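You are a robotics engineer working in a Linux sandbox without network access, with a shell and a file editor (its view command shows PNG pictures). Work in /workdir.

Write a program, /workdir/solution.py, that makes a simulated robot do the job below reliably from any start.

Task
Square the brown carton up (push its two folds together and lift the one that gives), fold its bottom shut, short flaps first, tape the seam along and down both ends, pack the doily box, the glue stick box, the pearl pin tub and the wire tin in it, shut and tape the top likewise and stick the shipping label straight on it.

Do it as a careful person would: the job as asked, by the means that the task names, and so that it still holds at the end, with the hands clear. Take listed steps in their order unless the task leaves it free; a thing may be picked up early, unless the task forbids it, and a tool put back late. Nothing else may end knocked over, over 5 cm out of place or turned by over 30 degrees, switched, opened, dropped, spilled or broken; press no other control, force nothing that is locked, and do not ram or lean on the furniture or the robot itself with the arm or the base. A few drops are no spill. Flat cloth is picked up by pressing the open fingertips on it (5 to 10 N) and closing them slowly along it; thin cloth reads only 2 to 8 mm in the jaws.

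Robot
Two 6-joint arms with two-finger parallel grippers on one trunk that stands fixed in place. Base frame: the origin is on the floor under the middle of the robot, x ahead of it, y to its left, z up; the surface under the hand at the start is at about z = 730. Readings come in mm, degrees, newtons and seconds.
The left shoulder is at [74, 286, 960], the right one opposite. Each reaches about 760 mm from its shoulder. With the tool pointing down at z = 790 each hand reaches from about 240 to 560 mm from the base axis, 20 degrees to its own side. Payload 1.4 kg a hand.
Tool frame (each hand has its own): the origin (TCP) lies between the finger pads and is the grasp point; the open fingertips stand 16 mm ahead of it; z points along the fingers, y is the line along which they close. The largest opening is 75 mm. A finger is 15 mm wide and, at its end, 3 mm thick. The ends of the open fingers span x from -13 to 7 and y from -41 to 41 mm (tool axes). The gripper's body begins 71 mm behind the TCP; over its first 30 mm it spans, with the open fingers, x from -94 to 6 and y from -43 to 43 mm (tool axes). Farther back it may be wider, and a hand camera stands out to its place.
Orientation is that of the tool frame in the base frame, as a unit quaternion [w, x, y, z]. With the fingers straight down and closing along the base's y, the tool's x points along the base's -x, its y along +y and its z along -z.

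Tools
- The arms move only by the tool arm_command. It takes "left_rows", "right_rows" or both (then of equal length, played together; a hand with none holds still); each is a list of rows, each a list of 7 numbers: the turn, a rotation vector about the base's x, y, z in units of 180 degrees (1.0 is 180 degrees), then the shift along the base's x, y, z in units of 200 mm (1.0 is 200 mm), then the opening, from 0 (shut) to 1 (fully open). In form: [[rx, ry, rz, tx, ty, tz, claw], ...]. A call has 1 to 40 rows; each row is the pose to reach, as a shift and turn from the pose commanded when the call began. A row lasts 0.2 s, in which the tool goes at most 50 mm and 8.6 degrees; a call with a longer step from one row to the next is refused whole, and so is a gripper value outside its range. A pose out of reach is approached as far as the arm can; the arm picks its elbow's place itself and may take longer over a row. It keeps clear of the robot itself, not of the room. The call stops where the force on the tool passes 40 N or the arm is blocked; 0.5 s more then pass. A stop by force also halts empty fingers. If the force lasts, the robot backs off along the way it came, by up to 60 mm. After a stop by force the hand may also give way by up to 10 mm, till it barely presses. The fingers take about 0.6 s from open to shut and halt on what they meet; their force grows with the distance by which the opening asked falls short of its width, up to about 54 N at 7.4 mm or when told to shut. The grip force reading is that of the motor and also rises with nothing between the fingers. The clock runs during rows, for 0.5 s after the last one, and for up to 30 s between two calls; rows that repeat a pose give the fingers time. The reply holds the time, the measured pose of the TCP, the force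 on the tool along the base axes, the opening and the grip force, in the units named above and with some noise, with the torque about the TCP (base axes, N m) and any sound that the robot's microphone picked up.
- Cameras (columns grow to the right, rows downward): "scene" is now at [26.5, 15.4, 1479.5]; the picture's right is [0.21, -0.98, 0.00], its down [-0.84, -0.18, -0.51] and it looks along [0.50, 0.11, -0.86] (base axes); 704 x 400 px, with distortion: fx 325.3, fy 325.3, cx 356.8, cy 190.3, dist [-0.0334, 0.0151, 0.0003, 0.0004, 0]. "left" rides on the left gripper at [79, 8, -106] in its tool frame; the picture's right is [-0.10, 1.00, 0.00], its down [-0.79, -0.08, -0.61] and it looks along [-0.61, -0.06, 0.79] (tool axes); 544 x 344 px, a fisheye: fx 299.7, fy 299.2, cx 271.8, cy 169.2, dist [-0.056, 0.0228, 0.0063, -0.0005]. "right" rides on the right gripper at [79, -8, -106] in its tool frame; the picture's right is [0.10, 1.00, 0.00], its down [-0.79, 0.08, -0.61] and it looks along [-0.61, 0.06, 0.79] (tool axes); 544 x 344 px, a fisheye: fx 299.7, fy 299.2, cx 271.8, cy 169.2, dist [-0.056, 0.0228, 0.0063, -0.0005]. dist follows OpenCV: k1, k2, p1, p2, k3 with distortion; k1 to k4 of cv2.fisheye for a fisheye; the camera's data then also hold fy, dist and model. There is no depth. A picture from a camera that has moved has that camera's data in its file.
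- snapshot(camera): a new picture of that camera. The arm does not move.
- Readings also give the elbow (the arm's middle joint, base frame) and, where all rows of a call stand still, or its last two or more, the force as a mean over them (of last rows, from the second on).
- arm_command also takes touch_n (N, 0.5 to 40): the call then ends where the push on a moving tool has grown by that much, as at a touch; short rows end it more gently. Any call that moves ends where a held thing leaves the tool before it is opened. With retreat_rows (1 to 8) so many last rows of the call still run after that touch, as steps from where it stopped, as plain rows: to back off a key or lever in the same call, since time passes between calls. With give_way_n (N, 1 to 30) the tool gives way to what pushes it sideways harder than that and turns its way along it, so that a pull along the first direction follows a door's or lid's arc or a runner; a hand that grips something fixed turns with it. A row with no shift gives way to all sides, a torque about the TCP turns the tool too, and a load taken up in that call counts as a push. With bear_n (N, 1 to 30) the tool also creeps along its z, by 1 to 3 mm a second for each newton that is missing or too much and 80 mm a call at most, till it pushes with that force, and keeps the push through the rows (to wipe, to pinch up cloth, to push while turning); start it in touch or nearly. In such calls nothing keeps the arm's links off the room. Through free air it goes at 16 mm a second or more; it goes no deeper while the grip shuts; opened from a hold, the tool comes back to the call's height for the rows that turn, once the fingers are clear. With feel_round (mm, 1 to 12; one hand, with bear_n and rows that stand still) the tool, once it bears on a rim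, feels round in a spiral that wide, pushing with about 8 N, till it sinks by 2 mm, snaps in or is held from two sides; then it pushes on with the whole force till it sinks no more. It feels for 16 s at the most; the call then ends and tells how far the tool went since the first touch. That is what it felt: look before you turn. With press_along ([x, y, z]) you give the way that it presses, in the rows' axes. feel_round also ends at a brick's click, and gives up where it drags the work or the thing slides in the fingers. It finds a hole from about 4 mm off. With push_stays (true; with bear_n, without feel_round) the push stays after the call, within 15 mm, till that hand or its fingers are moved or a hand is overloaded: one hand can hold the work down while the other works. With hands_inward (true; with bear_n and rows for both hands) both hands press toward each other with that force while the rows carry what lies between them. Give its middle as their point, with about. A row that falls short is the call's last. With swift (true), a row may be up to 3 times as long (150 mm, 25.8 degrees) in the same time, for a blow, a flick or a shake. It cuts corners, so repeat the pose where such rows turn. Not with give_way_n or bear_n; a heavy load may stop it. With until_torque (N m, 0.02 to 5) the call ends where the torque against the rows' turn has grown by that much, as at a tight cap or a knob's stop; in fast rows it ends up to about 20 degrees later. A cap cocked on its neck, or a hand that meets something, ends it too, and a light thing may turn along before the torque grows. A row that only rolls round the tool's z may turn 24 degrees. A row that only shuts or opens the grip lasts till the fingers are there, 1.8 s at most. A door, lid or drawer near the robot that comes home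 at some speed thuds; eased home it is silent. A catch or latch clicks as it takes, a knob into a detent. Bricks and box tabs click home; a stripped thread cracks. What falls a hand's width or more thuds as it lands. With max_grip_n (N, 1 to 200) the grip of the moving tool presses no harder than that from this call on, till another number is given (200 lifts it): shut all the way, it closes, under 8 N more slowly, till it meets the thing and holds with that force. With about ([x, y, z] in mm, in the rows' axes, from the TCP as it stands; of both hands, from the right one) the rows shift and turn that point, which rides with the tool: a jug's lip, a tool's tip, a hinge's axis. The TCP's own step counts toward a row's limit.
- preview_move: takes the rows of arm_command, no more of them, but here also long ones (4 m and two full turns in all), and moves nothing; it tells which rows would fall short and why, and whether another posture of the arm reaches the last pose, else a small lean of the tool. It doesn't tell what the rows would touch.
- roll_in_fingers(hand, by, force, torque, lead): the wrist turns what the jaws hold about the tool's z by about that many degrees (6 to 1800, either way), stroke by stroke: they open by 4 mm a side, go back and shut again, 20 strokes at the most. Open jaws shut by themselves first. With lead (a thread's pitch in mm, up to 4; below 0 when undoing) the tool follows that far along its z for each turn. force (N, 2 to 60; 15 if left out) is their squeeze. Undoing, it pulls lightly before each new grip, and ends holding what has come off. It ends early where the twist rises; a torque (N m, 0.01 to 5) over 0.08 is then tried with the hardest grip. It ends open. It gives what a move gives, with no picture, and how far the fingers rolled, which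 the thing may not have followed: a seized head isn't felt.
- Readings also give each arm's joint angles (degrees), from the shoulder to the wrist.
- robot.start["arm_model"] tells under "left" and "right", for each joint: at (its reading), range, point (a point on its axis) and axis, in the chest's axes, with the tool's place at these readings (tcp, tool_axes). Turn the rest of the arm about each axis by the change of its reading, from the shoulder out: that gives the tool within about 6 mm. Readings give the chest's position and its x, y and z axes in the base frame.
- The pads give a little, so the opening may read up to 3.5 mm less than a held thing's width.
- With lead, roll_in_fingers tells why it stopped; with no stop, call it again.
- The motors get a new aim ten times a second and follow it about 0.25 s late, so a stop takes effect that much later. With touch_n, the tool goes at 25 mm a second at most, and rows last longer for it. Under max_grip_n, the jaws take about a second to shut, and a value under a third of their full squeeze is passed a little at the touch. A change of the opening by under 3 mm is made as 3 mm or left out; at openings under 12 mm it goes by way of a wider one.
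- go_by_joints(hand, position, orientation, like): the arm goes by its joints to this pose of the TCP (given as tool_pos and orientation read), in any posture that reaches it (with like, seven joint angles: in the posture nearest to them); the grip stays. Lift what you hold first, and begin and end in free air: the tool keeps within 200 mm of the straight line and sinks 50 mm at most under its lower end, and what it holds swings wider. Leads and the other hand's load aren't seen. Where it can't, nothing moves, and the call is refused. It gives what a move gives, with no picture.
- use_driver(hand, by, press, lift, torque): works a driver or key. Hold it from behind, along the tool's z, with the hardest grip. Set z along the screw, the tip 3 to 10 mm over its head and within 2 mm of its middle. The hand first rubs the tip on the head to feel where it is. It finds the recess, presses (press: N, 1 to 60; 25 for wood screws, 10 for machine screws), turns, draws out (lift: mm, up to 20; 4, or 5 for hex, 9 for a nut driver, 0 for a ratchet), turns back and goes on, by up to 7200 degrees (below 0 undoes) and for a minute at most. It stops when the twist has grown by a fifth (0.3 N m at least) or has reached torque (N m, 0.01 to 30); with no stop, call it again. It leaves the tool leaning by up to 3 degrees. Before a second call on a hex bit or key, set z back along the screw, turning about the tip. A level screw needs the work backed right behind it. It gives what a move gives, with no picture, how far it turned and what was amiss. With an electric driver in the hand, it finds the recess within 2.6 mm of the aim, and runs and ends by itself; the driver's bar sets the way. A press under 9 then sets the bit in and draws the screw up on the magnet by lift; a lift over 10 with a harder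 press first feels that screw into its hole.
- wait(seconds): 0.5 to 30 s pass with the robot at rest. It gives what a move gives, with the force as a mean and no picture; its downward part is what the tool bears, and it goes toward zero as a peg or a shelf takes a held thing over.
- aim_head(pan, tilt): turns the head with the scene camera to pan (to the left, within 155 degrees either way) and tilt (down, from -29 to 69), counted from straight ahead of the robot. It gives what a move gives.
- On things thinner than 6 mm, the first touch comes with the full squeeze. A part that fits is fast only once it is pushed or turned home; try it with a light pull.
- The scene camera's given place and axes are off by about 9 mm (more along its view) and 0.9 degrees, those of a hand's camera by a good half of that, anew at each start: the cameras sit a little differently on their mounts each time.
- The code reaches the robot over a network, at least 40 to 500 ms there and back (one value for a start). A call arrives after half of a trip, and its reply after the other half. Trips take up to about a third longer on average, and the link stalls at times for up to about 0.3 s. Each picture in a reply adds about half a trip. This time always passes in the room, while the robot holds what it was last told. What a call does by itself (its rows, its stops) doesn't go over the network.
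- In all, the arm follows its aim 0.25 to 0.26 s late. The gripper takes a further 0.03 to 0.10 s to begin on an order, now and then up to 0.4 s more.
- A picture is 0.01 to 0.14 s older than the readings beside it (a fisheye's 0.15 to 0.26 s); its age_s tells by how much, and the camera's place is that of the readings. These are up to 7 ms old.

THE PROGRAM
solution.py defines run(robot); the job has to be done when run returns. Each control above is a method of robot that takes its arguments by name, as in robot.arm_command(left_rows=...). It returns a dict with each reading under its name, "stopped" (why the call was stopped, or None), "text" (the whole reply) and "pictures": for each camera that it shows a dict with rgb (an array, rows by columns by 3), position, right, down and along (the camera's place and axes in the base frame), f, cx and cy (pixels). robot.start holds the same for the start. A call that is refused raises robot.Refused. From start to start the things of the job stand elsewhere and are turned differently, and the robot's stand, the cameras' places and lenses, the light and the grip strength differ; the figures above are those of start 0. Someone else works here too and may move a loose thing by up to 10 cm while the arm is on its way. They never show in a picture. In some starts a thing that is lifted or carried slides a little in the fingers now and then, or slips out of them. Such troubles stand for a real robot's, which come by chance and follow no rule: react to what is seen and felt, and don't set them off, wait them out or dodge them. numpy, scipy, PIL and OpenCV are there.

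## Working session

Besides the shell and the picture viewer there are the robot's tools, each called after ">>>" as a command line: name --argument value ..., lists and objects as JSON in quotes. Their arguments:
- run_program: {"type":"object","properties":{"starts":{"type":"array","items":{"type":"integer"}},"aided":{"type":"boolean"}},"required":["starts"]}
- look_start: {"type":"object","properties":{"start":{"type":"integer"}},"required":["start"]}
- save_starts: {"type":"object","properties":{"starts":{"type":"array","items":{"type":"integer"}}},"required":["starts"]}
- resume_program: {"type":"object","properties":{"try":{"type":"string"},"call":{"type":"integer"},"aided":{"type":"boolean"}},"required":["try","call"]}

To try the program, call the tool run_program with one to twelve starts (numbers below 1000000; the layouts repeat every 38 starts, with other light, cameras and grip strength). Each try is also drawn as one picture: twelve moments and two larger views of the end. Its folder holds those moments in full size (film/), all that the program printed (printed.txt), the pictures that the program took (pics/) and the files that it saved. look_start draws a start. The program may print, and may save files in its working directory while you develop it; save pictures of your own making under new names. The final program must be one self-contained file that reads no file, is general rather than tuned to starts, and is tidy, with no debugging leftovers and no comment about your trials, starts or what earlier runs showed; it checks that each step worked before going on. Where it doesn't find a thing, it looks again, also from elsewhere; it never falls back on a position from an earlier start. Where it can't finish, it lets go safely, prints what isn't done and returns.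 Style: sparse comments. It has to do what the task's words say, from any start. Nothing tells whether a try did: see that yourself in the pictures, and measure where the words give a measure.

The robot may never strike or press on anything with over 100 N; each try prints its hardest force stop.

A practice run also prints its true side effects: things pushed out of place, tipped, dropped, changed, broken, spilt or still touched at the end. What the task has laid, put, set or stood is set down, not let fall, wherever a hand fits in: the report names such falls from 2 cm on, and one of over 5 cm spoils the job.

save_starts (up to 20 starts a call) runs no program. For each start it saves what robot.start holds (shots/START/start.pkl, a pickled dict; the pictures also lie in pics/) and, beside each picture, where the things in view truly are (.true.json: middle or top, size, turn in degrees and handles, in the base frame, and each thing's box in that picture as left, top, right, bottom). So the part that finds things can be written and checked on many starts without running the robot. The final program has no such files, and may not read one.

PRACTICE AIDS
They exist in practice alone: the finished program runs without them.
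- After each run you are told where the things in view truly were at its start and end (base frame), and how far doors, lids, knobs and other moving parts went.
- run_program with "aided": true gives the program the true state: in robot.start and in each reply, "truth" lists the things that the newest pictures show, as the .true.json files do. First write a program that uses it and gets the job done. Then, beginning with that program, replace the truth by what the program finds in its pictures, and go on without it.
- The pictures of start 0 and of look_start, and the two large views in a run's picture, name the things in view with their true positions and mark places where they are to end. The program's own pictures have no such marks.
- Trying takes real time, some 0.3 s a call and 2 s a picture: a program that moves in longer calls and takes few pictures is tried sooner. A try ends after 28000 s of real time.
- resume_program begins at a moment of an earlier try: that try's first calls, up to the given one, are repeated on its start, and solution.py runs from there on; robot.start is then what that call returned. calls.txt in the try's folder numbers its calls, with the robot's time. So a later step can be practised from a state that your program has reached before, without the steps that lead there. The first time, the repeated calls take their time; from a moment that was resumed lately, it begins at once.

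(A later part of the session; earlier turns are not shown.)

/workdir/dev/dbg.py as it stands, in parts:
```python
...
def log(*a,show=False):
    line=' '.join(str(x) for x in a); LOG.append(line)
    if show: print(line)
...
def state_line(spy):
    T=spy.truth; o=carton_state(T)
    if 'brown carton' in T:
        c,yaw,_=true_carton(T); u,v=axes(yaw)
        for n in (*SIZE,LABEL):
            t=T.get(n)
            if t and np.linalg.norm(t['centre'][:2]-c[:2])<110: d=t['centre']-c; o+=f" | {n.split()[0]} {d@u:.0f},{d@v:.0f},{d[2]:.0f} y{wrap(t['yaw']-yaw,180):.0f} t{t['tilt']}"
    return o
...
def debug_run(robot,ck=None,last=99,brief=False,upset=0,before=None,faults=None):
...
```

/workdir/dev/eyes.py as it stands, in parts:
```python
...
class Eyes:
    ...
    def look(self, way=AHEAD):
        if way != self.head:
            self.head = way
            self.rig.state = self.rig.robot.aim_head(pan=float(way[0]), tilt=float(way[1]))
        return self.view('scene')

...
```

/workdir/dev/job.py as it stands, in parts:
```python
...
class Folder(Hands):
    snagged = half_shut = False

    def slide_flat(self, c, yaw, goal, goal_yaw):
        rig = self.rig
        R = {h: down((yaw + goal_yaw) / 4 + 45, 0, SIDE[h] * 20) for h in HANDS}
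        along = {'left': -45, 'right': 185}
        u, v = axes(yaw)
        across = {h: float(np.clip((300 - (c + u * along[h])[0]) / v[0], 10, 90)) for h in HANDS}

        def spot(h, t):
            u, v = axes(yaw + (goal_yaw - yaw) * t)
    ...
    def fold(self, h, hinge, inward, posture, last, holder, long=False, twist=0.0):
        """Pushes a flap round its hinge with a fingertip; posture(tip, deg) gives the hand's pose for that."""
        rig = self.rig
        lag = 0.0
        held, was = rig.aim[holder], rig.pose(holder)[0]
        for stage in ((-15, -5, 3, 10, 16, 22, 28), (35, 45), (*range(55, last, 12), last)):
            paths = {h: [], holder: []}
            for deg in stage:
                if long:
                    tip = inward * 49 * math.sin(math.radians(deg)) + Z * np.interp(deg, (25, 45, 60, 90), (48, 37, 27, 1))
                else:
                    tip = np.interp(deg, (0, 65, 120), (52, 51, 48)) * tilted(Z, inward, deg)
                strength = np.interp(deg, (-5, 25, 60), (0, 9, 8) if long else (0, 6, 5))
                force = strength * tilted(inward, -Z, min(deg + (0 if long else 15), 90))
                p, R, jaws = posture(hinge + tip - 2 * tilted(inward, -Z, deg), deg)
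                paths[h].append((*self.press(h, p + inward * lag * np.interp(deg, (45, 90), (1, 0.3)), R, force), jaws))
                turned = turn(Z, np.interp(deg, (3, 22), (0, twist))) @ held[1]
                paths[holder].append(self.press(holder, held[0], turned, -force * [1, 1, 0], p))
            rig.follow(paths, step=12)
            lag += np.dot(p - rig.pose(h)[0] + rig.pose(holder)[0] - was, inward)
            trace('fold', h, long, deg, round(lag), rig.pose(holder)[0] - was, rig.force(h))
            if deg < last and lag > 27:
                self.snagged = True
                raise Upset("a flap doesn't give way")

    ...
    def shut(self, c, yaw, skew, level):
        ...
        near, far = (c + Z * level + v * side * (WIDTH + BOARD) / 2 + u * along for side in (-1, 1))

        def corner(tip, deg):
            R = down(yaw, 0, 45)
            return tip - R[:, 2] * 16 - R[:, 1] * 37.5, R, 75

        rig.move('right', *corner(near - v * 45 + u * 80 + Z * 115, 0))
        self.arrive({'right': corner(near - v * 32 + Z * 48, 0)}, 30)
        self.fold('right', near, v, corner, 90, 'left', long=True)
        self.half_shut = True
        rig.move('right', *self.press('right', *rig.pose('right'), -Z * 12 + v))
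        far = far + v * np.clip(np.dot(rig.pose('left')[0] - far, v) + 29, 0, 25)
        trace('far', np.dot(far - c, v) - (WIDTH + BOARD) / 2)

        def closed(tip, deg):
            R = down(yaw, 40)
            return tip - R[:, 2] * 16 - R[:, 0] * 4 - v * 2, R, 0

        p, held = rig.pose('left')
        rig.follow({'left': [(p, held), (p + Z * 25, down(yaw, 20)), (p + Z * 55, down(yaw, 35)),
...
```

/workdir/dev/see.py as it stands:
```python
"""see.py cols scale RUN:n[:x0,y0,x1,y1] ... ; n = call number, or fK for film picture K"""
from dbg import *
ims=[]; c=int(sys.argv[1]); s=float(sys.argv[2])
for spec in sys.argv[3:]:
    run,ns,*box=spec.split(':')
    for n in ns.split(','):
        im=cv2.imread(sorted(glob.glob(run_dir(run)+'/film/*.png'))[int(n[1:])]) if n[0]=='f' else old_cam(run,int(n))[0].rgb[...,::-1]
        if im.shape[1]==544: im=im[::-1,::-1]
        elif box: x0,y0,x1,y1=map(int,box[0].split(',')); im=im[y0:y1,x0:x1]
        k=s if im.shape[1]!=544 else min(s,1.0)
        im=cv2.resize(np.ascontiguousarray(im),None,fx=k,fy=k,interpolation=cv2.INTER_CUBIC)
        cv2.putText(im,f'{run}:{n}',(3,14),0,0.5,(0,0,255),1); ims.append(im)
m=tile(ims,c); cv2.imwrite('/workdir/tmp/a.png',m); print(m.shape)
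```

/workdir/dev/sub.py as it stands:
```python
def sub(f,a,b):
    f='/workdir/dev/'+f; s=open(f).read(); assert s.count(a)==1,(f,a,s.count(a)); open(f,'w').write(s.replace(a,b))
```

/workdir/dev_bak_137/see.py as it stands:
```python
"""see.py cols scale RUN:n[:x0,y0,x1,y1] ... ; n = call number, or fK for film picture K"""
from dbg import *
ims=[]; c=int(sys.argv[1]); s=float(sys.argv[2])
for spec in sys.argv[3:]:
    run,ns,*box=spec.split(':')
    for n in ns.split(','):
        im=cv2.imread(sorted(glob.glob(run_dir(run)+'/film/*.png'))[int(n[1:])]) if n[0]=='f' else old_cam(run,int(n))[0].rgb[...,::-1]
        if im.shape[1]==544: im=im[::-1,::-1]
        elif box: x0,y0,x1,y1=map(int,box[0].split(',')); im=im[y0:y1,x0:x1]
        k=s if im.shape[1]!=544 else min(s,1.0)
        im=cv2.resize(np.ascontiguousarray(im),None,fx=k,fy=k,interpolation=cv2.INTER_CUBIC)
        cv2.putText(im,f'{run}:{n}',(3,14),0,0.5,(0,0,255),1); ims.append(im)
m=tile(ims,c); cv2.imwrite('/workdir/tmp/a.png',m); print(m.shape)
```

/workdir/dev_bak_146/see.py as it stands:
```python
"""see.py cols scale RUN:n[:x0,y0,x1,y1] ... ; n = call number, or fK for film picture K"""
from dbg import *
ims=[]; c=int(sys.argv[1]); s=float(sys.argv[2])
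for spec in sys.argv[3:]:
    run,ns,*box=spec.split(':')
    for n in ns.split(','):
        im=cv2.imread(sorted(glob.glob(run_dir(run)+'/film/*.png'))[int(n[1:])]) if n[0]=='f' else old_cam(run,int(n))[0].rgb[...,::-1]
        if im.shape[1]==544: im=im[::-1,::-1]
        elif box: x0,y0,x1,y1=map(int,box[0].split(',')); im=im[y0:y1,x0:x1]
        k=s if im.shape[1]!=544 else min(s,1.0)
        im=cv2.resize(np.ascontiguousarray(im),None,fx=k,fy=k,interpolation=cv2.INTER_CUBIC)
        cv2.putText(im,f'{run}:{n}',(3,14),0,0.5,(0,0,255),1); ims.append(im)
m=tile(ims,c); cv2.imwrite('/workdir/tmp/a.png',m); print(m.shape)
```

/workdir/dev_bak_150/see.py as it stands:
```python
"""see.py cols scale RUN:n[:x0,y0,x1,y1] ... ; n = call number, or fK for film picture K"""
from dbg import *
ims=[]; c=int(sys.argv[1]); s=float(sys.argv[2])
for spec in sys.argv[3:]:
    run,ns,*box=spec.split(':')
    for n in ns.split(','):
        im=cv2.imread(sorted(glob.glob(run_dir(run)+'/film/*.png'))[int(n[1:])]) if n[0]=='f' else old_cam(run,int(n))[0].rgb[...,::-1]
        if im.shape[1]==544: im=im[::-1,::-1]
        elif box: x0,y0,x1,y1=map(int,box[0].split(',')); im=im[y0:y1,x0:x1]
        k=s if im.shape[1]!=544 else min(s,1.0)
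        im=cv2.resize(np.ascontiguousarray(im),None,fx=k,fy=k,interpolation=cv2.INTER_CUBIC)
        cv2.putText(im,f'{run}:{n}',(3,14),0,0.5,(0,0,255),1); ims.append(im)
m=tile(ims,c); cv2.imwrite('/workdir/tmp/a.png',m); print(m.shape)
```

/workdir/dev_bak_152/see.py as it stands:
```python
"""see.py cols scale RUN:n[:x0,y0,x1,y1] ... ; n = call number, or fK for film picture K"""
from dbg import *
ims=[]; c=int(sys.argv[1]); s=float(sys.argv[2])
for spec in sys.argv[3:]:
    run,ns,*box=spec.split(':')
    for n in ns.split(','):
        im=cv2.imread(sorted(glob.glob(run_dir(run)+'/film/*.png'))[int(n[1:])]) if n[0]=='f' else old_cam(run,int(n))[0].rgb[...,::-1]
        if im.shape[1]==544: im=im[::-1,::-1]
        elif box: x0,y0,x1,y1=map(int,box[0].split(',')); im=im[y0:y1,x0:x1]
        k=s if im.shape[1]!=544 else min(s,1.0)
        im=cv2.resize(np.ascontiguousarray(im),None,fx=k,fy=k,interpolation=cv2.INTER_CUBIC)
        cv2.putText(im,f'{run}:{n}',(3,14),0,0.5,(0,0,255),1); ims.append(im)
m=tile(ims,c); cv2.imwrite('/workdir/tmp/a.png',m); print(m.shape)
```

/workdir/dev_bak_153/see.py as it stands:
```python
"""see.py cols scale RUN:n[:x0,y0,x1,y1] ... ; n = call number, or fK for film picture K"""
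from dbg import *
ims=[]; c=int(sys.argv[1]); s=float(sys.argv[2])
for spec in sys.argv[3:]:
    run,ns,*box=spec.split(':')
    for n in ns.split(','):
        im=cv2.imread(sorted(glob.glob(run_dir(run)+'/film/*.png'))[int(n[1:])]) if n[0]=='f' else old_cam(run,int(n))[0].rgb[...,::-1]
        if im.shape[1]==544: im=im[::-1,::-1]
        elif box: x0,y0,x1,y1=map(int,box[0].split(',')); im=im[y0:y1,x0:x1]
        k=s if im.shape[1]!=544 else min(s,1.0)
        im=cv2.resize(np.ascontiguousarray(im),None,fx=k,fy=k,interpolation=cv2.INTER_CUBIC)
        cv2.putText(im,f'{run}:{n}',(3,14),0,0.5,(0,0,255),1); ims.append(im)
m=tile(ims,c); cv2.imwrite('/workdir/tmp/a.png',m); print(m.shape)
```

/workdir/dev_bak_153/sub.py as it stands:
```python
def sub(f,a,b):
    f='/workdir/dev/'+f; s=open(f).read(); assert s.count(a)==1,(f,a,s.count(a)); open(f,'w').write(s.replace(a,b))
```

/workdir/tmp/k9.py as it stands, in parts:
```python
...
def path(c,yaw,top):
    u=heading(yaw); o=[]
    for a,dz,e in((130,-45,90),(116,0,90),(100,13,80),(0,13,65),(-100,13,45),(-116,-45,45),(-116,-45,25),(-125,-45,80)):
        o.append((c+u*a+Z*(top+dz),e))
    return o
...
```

```bash
cd /workdir/dev; cat vision.py; cat /workdir/tmp/cal2.py
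```

```text
from room import *


def carton(centre, R, skew=90.0, upper=(0, 0, 0, 0), lower=(0, 0, 0, 0)):
    """The panels as (middle, half sides). R: length, width, tube axis; flaps: left, right, near, far."""
    u, v, w = R.T
    side = tilted(u, v, skew)
    out = tilted(u, v, skew - 90)
    walls = ((-u * LENGTH / 2, -out, side, WIDTH, SHORT_HEIGHT), (u * LENGTH / 2, out, side, WIDTH, SHORT_HEIGHT),
             (-side * WIDTH / 2, -v, u, LENGTH, HEIGHT), (side * WIDTH / 2, v, u, LENGTH, HEIGHT))
    panels = []
    for k, (at, normal, along, length, height) in enumerate(walls):
        middle = centre + at + normal * BOARD / 2
        panels.append([middle, along * (length / 2 + 0.7), w * (height / 2 + 2.5), normal * BOARD / 2])
        for end, angles in ((w, upper), (-w, lower)):
            d = tilted(end, -normal, angles[k])
            panels.append([middle + end * height / 2 + d * (FLAP + 2.5) / 2, along * (length / 2 - 2.8),
                           d * (FLAP - 2.5) / 2, tilted(normal, end, angles[k]) * BOARD / 2])
    return np.array(panels)


def lying(c, yaw, skew):
    """The tube on its front wall, whose middle is at c."""
    u, v = axes(yaw)
    return carton(c + Z * BOARD + tilted(u, Z, skew) * WIDTH / 2, np.column_stack([u, Z, -v]), skew)


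def upright(c, yaw, skew, level, flaps):
    """The carton with its upper hinges at this level."""
    lower = [0 if level == TALL else 90] * 4
    return carton(c + Z * (level - HEIGHT / 2), turn(Z, yaw), skew, flaps, lower)


def tipped(c, yaw, skew):
    """The carton on a long wall, with its shut end away from the robot."""
    u, v = axes(yaw)
    return carton(c + Z * (WIDTH / 2 + BOARD), np.column_stack([u, Z, -v]), skew, lower=[90] * 4)


def corners(panels):
    signs = np.array([(1, a, b, c) for a in (-1, 1) for b in (-1, 1) for c in (-1, 1)])
    return (signs @ panels).reshape(-1, 3)


def chroma(rgb):
    level = np.log(np.asarray(rgb, np.float32) + 6)
    return np.stack([level[..., 0] - level[..., 1], level[..., 2] - level[..., 1]], -1)


def hits(solids, origin, rays):
    """Distance along each ray to each box (inf for a miss)."""
    inverse = np.linalg.inv(solids[:, 1:])
    o = np.einsum('kj,kji->ki', origin - solids[:, 0], inverse)
    d = np.einsum('nj,kji->nki', rays, inverse) + 1e-12
    a, b = (-1 - o) / d, (1 - o) / d
    enter, leave = np.minimum(a, b).max(2), np.maximum(a, b).min(2)
    return np.where((enter < leave) & (enter > 0), enter, np.inf)


def outline(cam, solids, spacing):
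    """Points on the outline of the boxes: their box, place on it, pixel and outward normal."""
    index, local, along = [], [], []
    for k, solid in enumerate(solids):
        for axis in range(3):
            count = int(2 * np.linalg.norm(solid[1 + axis]) / spacing)
            for a, b in ((-1, -1), (-1, 1), (1, -1), (1, 1)):
                for t in (np.arange(count) + 0.5) / max(count, 1) * 2 - 1:
                    index.append(k)
                    local.append([1, *np.roll([t, a, b], axis)])
                    along.append(unit(solid[1 + axis]))
    index, local = np.array(index), np.array(local)
    pts = np.einsum('ni,nij->nj', local, solids[index])
    px = cam.project(pts)
    tangent = cam.project(pts + np.array(along)) - px
    normal = tangent[:, ::-1] * [1, -1] / (np.linalg.norm(tangent, axis=1)[:, None] + 1e-9)
    size = vec(*cam.rgb.shape[1::-1])
    seen = ((pts - cam.p) @ cam.R[:, 2] > 30) & (px > 4).all(1) & (px < size - 5).all(1)
    index, local, px, normal = index[seen], local[seen], px[seen], normal[seen]
    if not len(px):
        return index, local, px, normal
    free = {s: np.all([np.isinf(hits(solids, cam.p, cam.rays(px + normal * s * d))).all(1) for d in (0.05, 3)], 0) for s in (1, -1)}
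    keep = free[1] ^ free[-1]
    return index[keep], local[keep], px[keep], (normal * np.where(free[1], 1, -1)[:, None])[keep]


def find_edges(cam, px, normal, reach):
    """How far along each normal the thing's colour gives way to the table's, and whether it does."""
    d = np.arange(-reach - 4, reach + 4.01, 0.5)
    at = (px[:, None] + normal[:, None] * d[:, None]).astype(np.float32)
    f = cv2.remap(cam.card, at[..., 0], at[..., 1], cv2.INTER_LINEAR, borderValue=0.5)
    total = np.cumsum(np.clip(f, -0.1, 1.1), 1)
    n = f.shape[1] - 16
    inside, outside = (total[:, 5:5 + n] - total[:, 0:n]) / 5, (total[:, 15:15 + n] - total[:, 10:10 + n]) / 5
    score = np.where((inside > 0.68) & (outside < 0.28), inside - outside + 1 - 0.3 * np.abs(d[8:-8]) / reach, 0)
    best = score.argmax(1)
    rows = np.arange(len(px))
    window = f[rows[:, None], best[:, None] + np.arange(1, 16)]
    hi, lo = inside[rows, best][:, None], outside[rows, best][:, None]
    share = np.clip((window - lo) / np.maximum(hi - lo, 0.1), 0, 1)
    return d[best + 8] + (share.sum(1) - 7.5) * 0.5, score[rows, best] > 0


def fit(cams, model, x, prior, reaches=(24, 12, 6, 3, 3), spacing=8.0):
    """model(x) gives the boxes and each camera's pose; prior(x) further residuals. Returns x and the share of good edges."""
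    x = np.array(x, float)

    def place(x):
        solids, poses = model(x)
        for cam, (p, R) in zip(cams, poses):
            cam.p, cam.R = p, R
        return solids

    for reach in reaches:
        solids, marks, count = place(x), [], 0
        for cam in cams:
            index, local, px, normal = outline(cam, solids, spacing)
            count += len(px)
            if len(px):
                d, ok = find_edges(cam, px, normal, reach)
                marks.append((cam, index[ok], local[ok], (px + normal * d[:, None])[ok], normal[ok]))

        def residual(x):
            solids = place(x)
            return np.concatenate([((cam.project(np.einsum('ni,nij->nj', local, solids[index])) - px) * normal).sum(1)
                                   for cam, index, local, px, normal in marks] + [prior(x)])

        r = residual(x)
        n = len(r) - len(prior(x))
        J = np.column_stack([(residual(x + 0.01 * e) - r) / 0.01 for e in np.eye(len(x))])
        step = np.zeros(len(x))
        for scale in np.geomspace(reach, max(0.6, reach / 6), 6):
            w = np.ones(len(r))
            w[:n] = 0.25 / (1 + ((r + J @ step)[:n] / scale) ** 2) ** 2
            step = -np.linalg.solve(J.T @ (J * w[:, None]) + 1e-9 * np.eye(len(x)), J.T @ (r * w))
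        x += step
    r = residual(x)[:n]
    fit.last = marks, r, np.linalg.inv(J.T @ (J * w[:, None]) + 1e-9 * np.eye(len(x)))
    return x, np.sum(np.abs(r) < 1.5) / max(count, 1)
from cal import *
import shapes
for run in sys.argv[1:]:
  for faint in (1e9,):
    shapes.FAINT=faint
    job,cams,(c,yaw),V=cal_inputs(run); rig=job.rig
    if faint>1e8:
        for cam in cams: cam.card=cam.warmth
    try: x,share=job.eyes.solve(cams,c,yaw)
    except Upset: print('upset'); continue
    marks,r,_=fit.last; k=0; good={}
    for m in marks: good[m[0].name]=good.get(m[0].name,0)+int((np.abs(r[k:k+len(m[1])])<1.5).sum()); k+=len(m[1])
    o=[]
    for n,rec in V.items():
        if rec['where'].startswith('view:36<confirm') or 'confirm' in rec['where']:
            cam=old_cam(run,n)[0]; cam.p,cam.R=rig.viewpoint(cam,rig.lens_error[cam.name]); view=View(cam,job.eyes.tints[cam.name]); p=rec['hands'][cam.name][0]
            name=min((TUB,TIN,GUN,DOILIES,GLUE),key=lambda k:np.linalg.norm(rec['truth'][TRUTH_NAME[k]]['centre'][:2]-p[:2]) if TRUTH_NAME[k] in rec['truth'] else 1e9)
            t=rec['truth'].get(TRUTH_NAME[name])
            if t and cam.name=='right' and len(o)<5: o.append(f"{name[:4]} {(view.refine(name,[vec(*t['centre'][:2],t['yaw'])])[:2]-t['centre'][:2]).round()}")
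    T=V[min(V)]['truth']['brown carton']['centre']
    print(run,faint,f'{share:.2f}',good,'carton err',(c+vec(*x[:2],0)-T)[:2],'R',rig.kin['right'].error[:9],*o)
```

```bash
cd /workdir/dev; sed -n 504,560p ../runs/158_start7041/log.txt | cut -c1-210; sed -n 49,112p ../runs/158_start7028/log.txt | grep -i "touch_down\|confirm" | cut -c1-200
```

```text
== 12 taping the top call 476 t800 | c[481, -2, 777] y-46 t90 bbf=90 btf=53 fbf=90 ftf=50 lbf=90 ltf=89 lw=87 rbf=90 rtf=90 | doily -29,-14,23 y1 t0 | glue -2,43,18 y0 t0 | pearl -9,-12,56 y-87 t0 | wire -64,-1
@477 carton [433.9 -55.2] -45.1 skew 91.4 [90.  90.  59.5 63.5] agree 0.69 err [ 2.1 -1. ] 0.9 -1.3 | c[481, -2, 777] y-46 t90 bbf=90 btf=53 fbf=90 ftf=50 lbf=90 ltf=89 lw=87 rbf=90 rtf=90 0.1s
@478 locate tape gun worth 0.84 [ 459.9 -413.9   63. ] err [0.9 0.1] -1.0 0.3s
@479 carton [434.2 -55.5] -45.0 skew 91.9 [90. 90. 62. 64.] agree 0.69 err [ 2.4 -1.3] 1.0 -0.8 | c[481, -2, 777] y-46 t90 bbf=90 btf=53 fbf=90 ftf=50 lbf=90 ltf=89 lw=87 rbf=90 rtf=90 0.1s
  #480 take_gun:81<tape_seam:192  R [ 458.2 -463.1  816.9] F[-0.3 -0.3  0.3] o71.7   
  #481 view:36<confirm:131 {'seconds': 0.5} L [284.6 405.4 998.5] F[-0.1  0.4 -0.7] o0.0 R [ 458.  -463.1  817. ] F[ 0.3 -0.7  1.6] o71.7   
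@482 confirm tape gun  err [-0.1 -0.9] -1.0
  #483 take_gun:84<tape_seam:192 {'touch_n': 15} R [ 455.2 -462.2  762.7] F[-0.9  0.   0.8] o56.7   
  #484 take_gun:88<tape_seam:192 {'max_grip_n': 200} R [ 455.4 -462.7  763.1] F[-1.8  1.8  1.1] o21.9   
  #485 take_gun:95<tape_seam:192  R [ 456.7 -460.   836.3] F[ 0.5 -0.2 -5.7] o21.9   
  #486 tape:186<tape_seam:193  R [ 456.3 -461.5  905.8] F[-0.1  0.2 -5.8] o21.9   
  #487 tape:187<tape_seam:193  L [385.3   1.5 964. ] F[-2.5  2.  -0.6] o56.1   
@488 expect [ 1.3  0.9 -0.7] c[481, -2, 777] y-46 t90 bbf=90 btf=53 fbf=90 ftf=50 lbf=90 ltf=89 lw=87 rbf=90 rtf=90
  #489 tape:190<tape_seam:193  L [387.1   3.3 894.7] F[ 2.5 -1.3 -0.2] o70.8   
  #490 tape:191<tape_seam:193  L [378.2   6.8 831.8] F[-2.9  3.1 20.4] o57.3   
  #491 bear:60<tape:192 {'seconds': 0.5} L [378.2   6.8 831.7] F[-2.5  3.1 19.1] o57.3 R [ 456.5 -461.8  906. ] F[ 0.4 -0.4 -4.3] o21.9   
  #492 HEARD rip, thud tape:193<tape_seam:193
  #492 tape:193<tape_seam:193  R [ 602.5 -207.5 1003.7] F[ 2.4 -4.1 12.6] o23.4   
  #493 view:36<slid:103 {'seconds': 0.5} L [378.2   7.  831.7] F[-2.2  2.6 18.8] o57.3 R [ 602.5 -207.4 1003.4] F[ 0.9 -4.  12.1] o23.4   
  ~ slid 17.608649902207098
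  #495 tape:195<tape_seam:193  R [ 601.1 -209.2 1005.9] F[ 1.8 -1.5  5.1] o23.4   
  #496 draw:183<tape:196  L [380.1   5.4 833.4] F[-4.7  3.8 16.4] o57.6 R [ 571.9 -175.9 1015.9] F[ 5.9 -5.1 12.9] o21.9   
  #497 view:36<slid:103 {'seconds': 0.5} L [380.1   5.4 833.4] F[-4.7  4.7 16.5] o57.6 R [ 571.6 -175.5 1016.1] F[ 4.2 -4.5 12. ] o21.6   
  ~ slid 28.0
  #499 draw:183<tape:198  L [380.    5.4 833.4] F[-4.7  3.9 17.2] o57.6 R [ 564.3 -177.9 1021.2] F[ 4.7 -2.9  1. ] o22.5   
  ~ wall [ 89.5  17.9 -23. ] 5.374011537017761
  #500 draw:183<tape:201  L [377.9   6.8 832. ] F[-2.4  2.8 15.6] o57.6 R [ 514.9 -137.3 1078.2] F[ 2.7  0.4 -4.6] o21.9   
  #501 draw:183<tape:203  L [377.9   6.8 832. ] F[-2.3  2.4 16.5] o57.6 R [ 476.6 -111.7 1049.7] F[ 2.  -1.4 -2.9] o21.9   
  ~ top [ 73.4 -28.4  -8.8] [ 2.  -1.4 -2.9]
  #502 view:36<slid:103 {'seconds': 0.5} L [377.9   6.8 832. ] F[-1.4  2.6 16.7] o57.6 R [ 476.6 -111.7 1049.7] F[ 2.8 -0.6 -3.1] o21.9   
  ~ slid 0.0
  #504 draw:183<tape:203  L [377.9   6.9 832. ] F[-2.   2.5 17.4] o57.6 R [ 470.3 -103.3 1053.2] F[ 3.2 -1.7 -2.3] o21.9   
  ~ top [ 71.8 -25.4  -4.9] [ 3.2 -1.7 -2.3]
  #505 view:36<slid:103 {'seconds': 0.5} L [377.9   6.9 832. ] F[-1.   1.8 16.5] o57.6 R [ 470.2 -103.3 1053.1] F[ 3.  -1.4 -2.5] o21.9   
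  ~ slid 0.0
!! #506 Upset the roller doesn't get onto the flaps tape:210<tape_seam:193
  #507 withdraw:26<attempt:18 {'seconds': 1.5} L [377.9   6.9 832. ] F[-2.7  3.  17. ] o57.6 R [ 470.2 -103.3 1052.9] F[ 3.9 -2.5 -2.1] o21.9   
  #508 HEARD snap withdraw:34<attempt:18
  #508 withdraw:34<attempt:18  R [ 458.4  -97.9 1125.7] F[-1.7 -0.4 -5.1] o21.9   
  #509 park_gun:182<withdraw:35  R [ 435.5 -498.2  974.7] F[-3.9  3.6 -3.3] o21.6   
  #510 lay_gun:148<park_gun:183  R [ 443.5 -495.8  805.2] F[ 0.  -0.2  1.9] o21.6   
  #511 lay_gun:149<park_gun:183 {'touch_n': 15} R [ 437.9 -502.3  781.1] F[-1.   0.7  0. ] o21.6   
  #512 lay_gun:152<park_gun:183  R [ 439.9 -503.3  780.7] F[ 1.  -0.8 -2.6] o21.6   
  #513 lay_gun:153<park_gun:183 {'max_grip_n': 200} R [ 437.5 -502.7  781.8] F[-0.7  1.3  0.9] o54.6   
  #514 lay_gun:154<park_gun:183  R [ 438.4 -503.3  869.5] F[ 2.8 -1.4 -0.5] o54.6   
  #515 withdraw:37<attempt:18 {'max_grip_n': 200} L [380.7   3.9 838.7] F[-1.4  1.9  6.2] o70.2 R [ 438.4 -503.6  869.8] F[-0.9  0.2  0. ] o66.9   
  #516 withdraw:38<attempt:18  L [366.1  17.7 880.5] F[ 1.  -1.6 -0.9] o69.9 R [ 433.9 -511.6  921.1] F[-0.6  0.5 -0.2] o66.9   
  #517 withdraw:40<attempt:18  L [283.7 405.3 998.6] F[ 0.7  0.  -0.5] o69.9 R [ 275.5 -435.4  997.1] F[ 2.3 -2.   0.4] o66.9   
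@520 carton [433.7 -54.9] -45.1 skew 91.6 [90.  90.  60.  63.5] agree 0.70 err [ 1.9 -0.7] 0.9 -1.1 | c[481, -2, 777] y-46 t90 bbf=90 btf=53 fbf=90 ftf=53 lbf=90 ltf=89 lw=87 rbf=90 rtf=90 0.1s
@521 locate tape gun worth 0.86 [ 504.6 -362.1   63.2] err [-0.4 -0.1] 0.2 0.3s
@521 parking ((array([ 453. , -417.2,  730. ]), 64), (array([-60., -17.,   1.]), array([[ 0.9, -0. ,  0.3],
       [-0. , -1. , -0. ],
       [ 0.3,  0. , -0.9]]))) 1.3s
  #523 take_gun:81<park:168  R [ 493.4 -420.3  819.3] F[ 0.1 -0.3  1.3] o69.9   
  #524 view:36<confirm:131 {'seconds': 0.5} L [284.1 405.2 997.5] F[-0.5  0.1  0.2] o69.9 R [ 493.1 -419.4  818.9] F[ 0.4 -0.9  0.5] o69.9   
@525 confirm tape gun  err [-0.9 -1.2] -0.0
  #526 take_gun:84<park:168 {'touch_n': 15} R [ 497.4 -422.1  760.6] F[-2.1  0.8 -0.1] o54.9   
  #71 view:36<confirm:131 {'seconds': 0.5} L [447.1 153.6 810. ] F[-1.5  0.4  0.4] o74.9 R [ 270.  -440.7 1001.5] F[-0.7  0.1  0.7] o74.9   
@72 confirm doily box  err [-3.1  8.2] 0.4
  #85 view:36<confirm:131 {'seconds': 0.5} L [ 283.3  418.9 1012.1] F[ 0.5  0.3 -0.6] o74.9 R [ 533.6 -206.1  802.1] F[-0.1  0.1  0.7] o74.9   
@86 confirm pearl pin tub  err [ 3.6 10.1] 0.0
  #99 touch_down:53<slide_flat:139 {'touch_n': 6} L [300.9  38.5 760.3] F[ 0.7 -1.1  1. ] o0.0  stopped in row 8 (left hand): touch [line] 
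  #100 touch_down:53<slide_flat:139 {'touch_n': 6} R [ 341.9 -175.2  754.6] F[ 1.7 -0.5  1.3] o0.0  stopped in row 8 (right hand): touch [line] 
  #110 touch_down:53<square_up:161 {'touch_n': 6} L [369.6 154.5 744.4] F[1.4 0.4 0. ] o0.0  stopped in row 9 (left hand): touch [line] 
  #111 touch_down:53<square_up:161 {'touch_n': 6} R [ 383.4 -250.5  746.7] F[ 0.8 -0.6  0.3] o10.1  stopped in row 8 (right hand): touch [line] 
```

```bash
cd /workdir/dev; python3 see.py 2 1.2 158_7041:479,484,494,499
```

```text
Traceback (most recent call last):
  File "/workdir/dev/see.py", line 7, in <module>
    im=cv2.imread(sorted(glob.glob(run_dir(run)+'/film/*.png'))[int(n[1:])]) if n[0]=='f' else old_cam(run,int(n))[0].rgb[...,::-1]
                                                                                               ~~~~~~~^^^^^^^^^^^^
  File "/workdir/dev/dbg.py", line 196, in old_cam
    d=run_dir(run); V=pickle.load(open(d+'/views.pkl','rb')); rec=V[n]
                                                                  ~^^^
KeyError: 484
```

```bash
cd /workdir/dev; python3 see.py 2 1.0 158_7041:479,488,494,520
```

```text
(800, 1408, 3)
```

View /workdir/tmp/a.png

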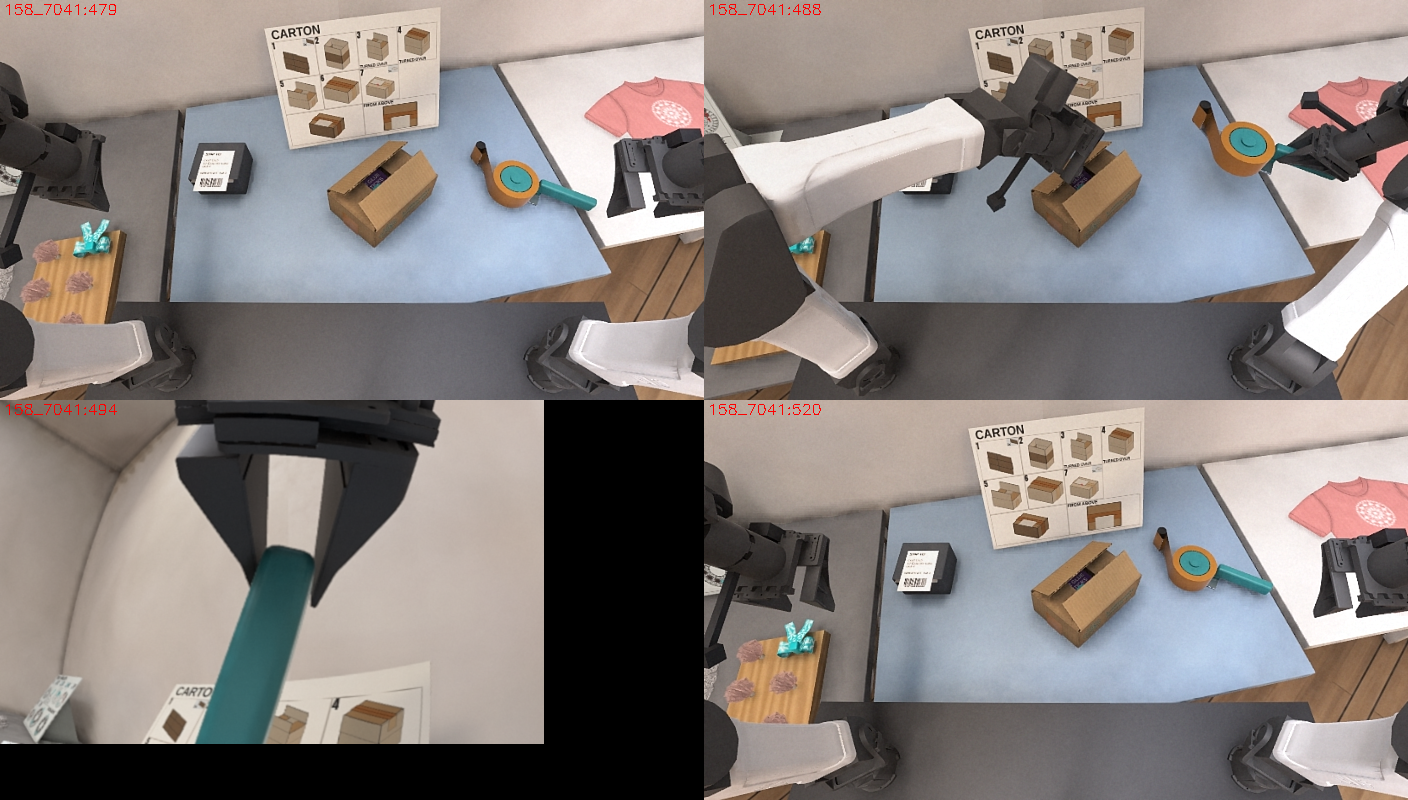

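```bash
cd /workdir/dev; cat ../runs/1[345]*_start*/log.txt | grep "~ fold .* True 90" | awk '{print $3, int($6/4)*4}' | sort | uniq -c | sort -k2,2 -k3,3n; grep -l "~ fold .* True 90 [1-9][0-9] " ../runs/1[345]*_start*/log.txt; sed -n 1,140p dbg.py | grep -n "def \|TRACE" 
```

```text
     30 left -8
    146 left -4
     19 left 0
      1 left 32
      8 right -16
     66 right -12
     55 right -8
     52 right -4
     14 right 0
      1 right 32
../runs/158_start7028/log.txt
7:def log(*a,show=False):
10:def where():
15:    def __init__(s, robot):
18:    def _t(s,r):
21:    def __getattr__(s,name):
23:        def g(**k):
42:def load_cam(path):
45:def rectify(cam,z,x0,x1,y0,y1,s=2.0,grid=50):
58:def tile(ims,c):
63:def carton_state(T):
69:def true_carton(T):
77:def offline_kin(s=2):
80:def hand_points(jaws=75):
89:def plate_clear(p,R,jaws=75):
92:def arm_spheres(kin,p,R,jaws):
103:def arm_gap(K,left,right,hold=None):
111:def watch(spy):
113:    def wrap_(cls,name,after):
115:        def g(s,*a,**k):
122:    def err(name,at):
127:    TRACE[:]=[lambda *a: log('  ~',*a,show=a[0]=='label' and a[2]>0.1)]
129:    def checked(s,tracks,*a,**k):
137:    def snap(s,a,cam,dt): VIEWS[spy.n]=dict(name=cam.name,p=cam.p,R=cam.R,truth={k:v for k,v in spy.truth.items() if k in spy.fresh},where=where(),hands={h:(*s.pose(h),s.opening(h)) for h in HANDS})
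```

```bash
cd /workdir/dev; sed -n '/^def debug_run/,/^def [a-z]/p' dbg.py
```

```text
def debug_run(robot,ck=None,last=99,brief=False,upset=0,before=None,faults=None):
    spy,job=begin(robot,ck); faults and inject(spy,*faults); first=int(ck.split('/')[1]) if ck else 0
    try:
        if before: before(job)
        if upset:
            rig=job.rig; spy.n=upset
            for h in HANDS: rig.aim[h],rig.order[h],rig.jaws[h]=rig.pose(h),rig.reading(h),rig.opening(h)
            job.withdraw()
        for k,(name,*step) in enumerate(job.steps()):
            if k<first: continue
            save(job,spy,k)
            log(f'== {k} {name} call {spy.n} t{spy.time:.0f} |',state_line(spy),show=not brief)
            if k>last: break
            job.attempt(*step)
        else: log('== done call',spy.n,f't{spy.time:.0f}',state_line(spy),show=True)
    except Stuck: log('STUCK in',k,name,state_line(spy),show=True)
    except Exception: log(traceback.format_exc()[-1500:],show=True)
    finally: finish()
def run_dir(run): return sorted(glob.glob(f'/workdir/runs/{run}_*' if '_' not in run else f'/workdir/runs/{run.replace("_","_start")}'))[-1]
```

```bash
cd /workdir; cat > solution.py <<'E'
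import sys; sys.path.insert(0,'/workdir/dev')
from dbg import *
import dbg, core
def before(job):
    old=core.TRACE[0]
    def t(*a):
        old(*a)
        if a[0]=='fold':
            st=job.rig.state
            job.eyes.look(); log('   STATE',state_line(job.rig.robot),show=True)
    core.TRACE[0]=t
def run(robot): debug_run(robot,'158_7028/3',last=3,before=before)
E
```

```text
(no output)
```

>>> resume_program --try "158_start7028" --call 137 --aided true

```text
start 7028: the program ran to its end; ended at 271 s after 49 calls; force stops 0; side effects: none; picture: runs/159_start7028/film.png
truly, at the start (base frame, mm): brown carton middle [304.0, 9.0, 732.0], turned -79.0 degrees; doily box middle [443.0, 191.0, 746.0], turned 102.0 degrees; brown carton inside top [265.0, 1.0, 803.0], turned -79.0 degrees; glue stick box middle [357.0, 405.0, 741.0], turned -164.0 degrees; pearl pin tub middle [540.0, -205.0, 747.0], turned -62.0 degrees; wire tin middle [612.0, -267.0, 743.0], turned -94.0 degrees; shipping label middle [479.0, 343.0, 805.0], turned -90.0 degrees; teal tape gun middle [436.0, -415.0, 759.0], turned 21.0 degrees; label feeder middle [505.0, 343.0, 767.0], turned -90.0 degrees; brown carton left top flap middle [374.0, 53.0, 738.0], turned to 0.0 degrees (shut 90.0, open 0.0); brown carton left wall middle [298.0, 39.0, 738.0], turned to 2.0 degrees (shut 90.0, open 0.0); brown carton front top flap middle [383.0, 25.0, 732.0], turned to 0.0 degrees (shut 90.0, open 0.0); brown carton left bottom flap middle [222.0, 24.0, 738.0], turned to 0.0 degrees (shut 90.0, open 0.0); brown carton front bottom flap middle [224.0, -7.0, 732.0], turned to 0.0 degrees (shut 90.0, open 0.0); brown carton back top flap middle [410.0, -113.0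, 741.0], turned to 0.0 degrees (shut 90.0, open 0.0); brown carton right bottom flap middle [260.0, -173.0, 734.0], turned to -0.0 degrees (shut 90.0, open 0.0)
truly, at the end (base frame, mm): brown carton middle [311.0, -50.0, 846.0], turned -41.0 degrees; doily box middle [323.0, 268.0, 746.0], turned -157.0 degrees; brown carton inside top [357.0, 5.0, 886.0], turned -41.0 degrees; glue stick box middle [357.0, 405.0, 741.0], turned -164.0 degrees; pearl pin tub middle [536.0, -267.0, 747.0], turned -54.0 degrees; wire tin middle [612.0, -267.0, 743.0], turned -94.0 degrees; shipping label middle [479.0, 343.0, 805.0], turned -90.0 degrees; doily ruffle middle [214.0, 574.0, 769.0], turned 31.0 degrees; ribbon bow middle [320.0, 595.0, 762.0], turned 101.0 degrees; doily ruffle middle [132.0, 558.0, 769.0], turned -16.0 degrees; teal tape gun middle [436.0, -415.0, 759.0], turned 21.0 degrees; label feeder middle [505.0, 343.0, 767.0], turned -90.0 degrees; pick board middle [206.0, 617.0, 743.0], turned -79.0 degrees; doily ruffle middle [198.0, 659.0, 769.0], turned -110.0 degrees; doily ruffle middle [280.0, 675.0, 769.0], turned -63.0 degrees; brown carton left wall middle [282.0, 70.0, 846.0], turned to 88.6 degrees (shut 90.0, open 0.0)
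truly, parts that move: brown carton left top flap turns from 90 (shut) to 0 (open) degrees: 0 at the start, 0 to 0 on the way, 0 at the end; brown carton left wall turns from 90 (shut) to 0 (open) degrees: 2 at the start, 2 to 135 on the way, 88.6 at the end; brown carton front top flap turns from 90 (shut) to 0 (open) degrees: 0 at the start, -13.4 to 8.4 on the way, 1.2 at the end; brown carton left bottom flap turns from 90 (shut) to 0 (open) degrees: 0 at the start, -4.6 to 108.5 on the way, 64.2 at the end; brown carton front bottom flap turns from 90 (shut) to 0 (open) degrees: 0 at the start, -1.6 to 20.6 on the way, 3.7 at the end; brown carton back top flap turns from 90 (shut) to 0 (open) degrees: 0 at the start, -1.2 to 4.1 on the way, -0.8 at the end; brown carton right bottom flap turns from 90 (shut) to 0 (open) degrees: -0 at the start, -0 to 161.5 on the way, 89.2 at the end; brown carton back wall turns from 90 (shut) to 0 (open) degrees: 178 at the start, 45 to 178 on the way, 91.4 at the end
== 3 folding the bottom shut call 137 t0 | c[351, -96, 846] y-45 t90 lw=77
   STATE c[351, -104, 846] y-49 t90 lbf=-3 lw=91 rbf=23
   STATE c[351, -104, 846] y-49 t90 lbf=-3 lw=91 rbf=43
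   STATE c[351, -104, 846] y-49 t90 lbf=-3 lw=91 rbf=110
   STATE c[358, -108, 846] y-44 t90 lbf=24 lw=87 rbf=90
   STATE c[358, -109, 846] y-44 t90 lbf=47 lw=87 rbf=90
   STATE c[359, -109, 846] y-45 t90 lbf=94 lw=87 rbf=90
   STATE c[364, -112, 847] y-45 t90 bbf=2 btf=2 fbf=21 lbf=97 lw=87 rbf=90
   STATE c[366, -110, 846] y-45 t90 bbf=2 btf=4 fbf=18 lbf=97 lw=87 rbf=90
   STATE c[391, -87, 845] y-46 t89 bbf=3 fbf=7 ftf=-13 lbf=108 lw=87 rbf=90
   STATE c[384, -111, 846] y-42 t89 bbf=13 fbf=4 lbf=70 lw=88 rbf=90
   STATE c[384, -111, 846] y-41 t90 bbf=15 fbf=2 lbf=70 lw=88 rbf=90
   STATE c[374, -122, 846] y-45 t90 bbf=17 ftf=8 lbf=71 lw=87 rbf=90
== 4 getting the tape gun ready call 186 t271 | c[311, -50, 846] y-41 t90 bbf=6 fbf=4 lbf=64 lw=89 rbf=89
```

```bash
cd /workdir; cp -r dev dev_bak_159; cd dev; python3 - <<'E'
from sub import sub
sub('job.py',"""    snagged = half_shut = False
""","""    snagged = half_shut = False
    higher = 0  # than usual, where the long flaps are pushed
""")
sub('job.py',"""Z * np.interp(deg, (25, 45, 60, 90), (48, 37, 27, 1))
""","""Z * np.interp(deg, (25, 45, 60, 90), (48, 37, 27, 1))
                    tip = tip + Z * self.higher * np.interp(deg, (60, 90), (1, 0))
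""")
sub('job.py',"""            if deg < last and lag > 27:
                self.snagged = True
""","""            if lag > 27 and deg < last or lag > 18 and long and deg == last:
                self.snagged, self.higher = True, (self.higher + 9 * long) % 27
""")
sub('job.py',"""        self.fold('right', near, v, corner, 90, 'left', long=True)
        self.half_shut = True
""","""        self.half_shut = True
        self.fold('right', near, v, corner, 90, 'left', long=True)
""")
E
cd ..; cat > solution.py <<'E'
import sys; sys.path.insert(0,'/workdir/dev')
from dbg import *
import dbg, core
def before(job):
    old=core.TRACE[0]
    def t(*a):
        old(*a)
        if a[0]=='fold' and a[2]:
            job.eyes.look(); log('   STATE',a[1:5],state_line(job.rig.robot),show=True)
    core.TRACE[0]=t
def run(robot): debug_run(robot,'158_7028/3',last=5,before=before)
E
```

```text
(no output)
```

>>> resume_program --try "158_start7028" --call 137 --aided true

```text
start 7028: the program ran to its end; ended at 421 s after 147 calls; force stops 0; side effects: none; picture: runs/160_start7028/film.png
truly, at the start (base frame, mm): brown carton middle [304.0, 9.0, 732.0], turned -79.0 degrees; doily box middle [443.0, 191.0, 746.0], turned 102.0 degrees; brown carton inside top [265.0, 1.0, 803.0], turned -79.0 degrees; glue stick box middle [357.0, 405.0, 741.0], turned -164.0 degrees; pearl pin tub middle [540.0, -205.0, 747.0], turned -62.0 degrees; wire tin middle [612.0, -267.0, 743.0], turned -94.0 degrees; shipping label middle [479.0, 343.0, 805.0], turned -90.0 degrees; teal tape gun middle [436.0, -415.0, 759.0], turned 21.0 degrees; label feeder middle [505.0, 343.0, 767.0], turned -90.0 degrees; brown carton left top flap middle [374.0, 53.0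, 738.0], turned to 0.0 degrees (shut 90.0, open 0.0); brown carton left wall middle [298.0, 39.0, 738.0], turned to 2.0 degrees (shut 90.0, open 0.0); brown carton front top flap middle [383.0, 25.0, 732.0], turned to 0.0 degrees (shut 90.0, open 0.0); brown carton left bottom flap middle [222.0, 24.0, 738.0], turned to 0.0 degrees (shut 90.0, open 0.0); brown carton front bottom flap middle [224.0, -7.0, 732.0], turned to 0.0 degrees (shut 90.0, open 0.0); brown carton back top flap middle [410.0, -113.0, 741.0], turned to 0.0 degrees (shut 90.0, open 0.0); brown carton right bottom flap middle [260.0, -173.0, 734.0], turned to -0.0 degrees (shut 90.0, open 0.0)
truly, at the end (base frame, mm): brown carton middle [483.0, -139.0, 833.0], turned 72.0 degrees; doily box middle [323.0, 268.0, 746.0], turned -157.0 degrees; brown carton inside top [543.0, -83.0, 835.0], turned 72.0 degrees; glue stick box middle [357.0, 405.0, 741.0], turned -164.0 degrees; pearl pin tub middle [536.0, -267.0, 747.0], turned -54.0 degrees; wire tin middle [612.0, -267.0, 743.0], turned -94.0 degrees; shipping label middle [479.0, 343.0, 805.0], turned -90.0 degrees; doily ruffle middle [214.0, 574.0, 769.0], turned 31.0 degrees; ribbon bow middle [320.0, 595.0, 762.0], turned 101.0 degrees; doily ruffle middle [132.0, 558.0, 769.0], turned -16.0 degrees; teal tape gun middle [436.0, -415.0, 759.0], turned 21.0 degrees; label feeder middle [505.0, 343.0, 767.0], turned -90.0 degrees; pick board middle [206.0, 617.0, 743.0], turned -79.0 degrees; doily ruffle middle [198.0, 659.0, 769.0], turned -110.0 degrees; doily ruffle middle [280.0, 675.0, 769.0], turned -63.0 degrees; doily ruffle middle [115.0, 643.0, 769.0], turned -157.0 degrees
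truly, parts that move: brown carton left top flap turns from 90 (shut) to 0 (open) degrees: 0 at the start, 0 to 0.2 on the way, 0.2 at the end; brown carton left wall turns from 90 (shut) to 0 (open) degrees: 2 at the start, 2 to 91 on the way, 89 at the end; brown carton front top flap turns from 90 (shut) to 0 (open) degrees: 0 at the start, -22.1 to 1.3 on the way, -4.2 at the end; brown carton left bottom flap turns from 90 (shut) to 0 (open) degrees: 0 at the start, -4.8 to 108.2 on the way, 64.3 at the end; brown carton front bottom flap turns from 90 (shut) to 0 (open) degrees: 0 at the start, -1.5 to 20 on the way, 4.7 at the end; brown carton back top flap turns from 90 (shut) to 0 (open) degrees: 0 at the start, -1.5 to 5 on the way, -1.3 at the end; brown carton right bottom flap turns from 90 (shut) to 0 (open) degrees: -0 at the start, -0 to 158.1 on the way, 88.5 at the end; brown carton back bottom flap turns from 90 (shut) to 0 (open) degrees: 0.3 at the start, 0.3 to 16.9 on the way, 5.1 at the end
== 3 folding the bottom shut call 137 t0 | c[351, -96, 846] y-45 t90 lw=77
   STATE ('right', True, 28, -11) c[363, -111, 846] y-45 t90 bbf=4 btf=4 fbf=20 lbf=96 lw=87 rbf=89
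   STATE ('right', True, 45, -1) c[365, -109, 847] y-45 t90 bbf=4 btf=5 fbf=18 lbf=97 lw=87 rbf=89
   STATE ('right', True, 90, 33) c[390, -87, 844] y-46 t89 bbf=3 fbf=6 ftf=-16 lbf=108 lw=87 rbf=89
!! #166 Upset a flap doesn't give way fold:238<shut:296
   STATE ('right', True, 28, -17) c[359, -107, 846] y-44 t90 bbf=4 fbf=20 lbf=96 lw=87 rbf=89
   STATE ('right', True, 45, -21) c[359, -107, 846] y-44 t90 bbf=4 fbf=20 lbf=96 lw=87 rbf=89
   STATE ('right', True, 90, 13) c[379, -86, 843] y-44 t88 bbf=2 btf=5 fbf=8 ftf=-22 lbf=104 lw=87 rbf=89
   STATE ('left', True, 28, -12) c[372, -106, 846] y-40 t89 bbf=14 fbf=5 ftf=-7 lbf=72 lw=88 rbf=89
   STATE ('left', True, 45, -8) c[372, -106, 846] y-40 t90 bbf=13 fbf=4 ftf=-6 lbf=70 lw=88 rbf=89
   STATE ('left', True, 90, 24) c[365, -115, 846] y-40 t90 bbf=17 lbf=71 lw=87 rbf=89
!! #206 Upset a flap doesn't give way fold:238<shut:309
!! #215 Upset out of reach go:324<carry:332
!! #224 Upset out of reach go:324<carry:332
!! #233 Upset out of reach go:324<carry:332
!! #242 Upset out of reach go:324<carry:332
!! #251 Upset out of reach go:324<carry:332
!! #260 Upset out of reach go:324<carry:332
!! #269 Upset out of reach go:324<carry:332
!! #278 Upset out of reach go:324<carry:332
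!! #284 Stuck out of reach attempt:19
STUCK in 3 folding the bottom shut c[483, -139, 833] y72 t89 bbf=5 fbf=5 ftf=-4 lbf=64 lw=89 rbf=88
```

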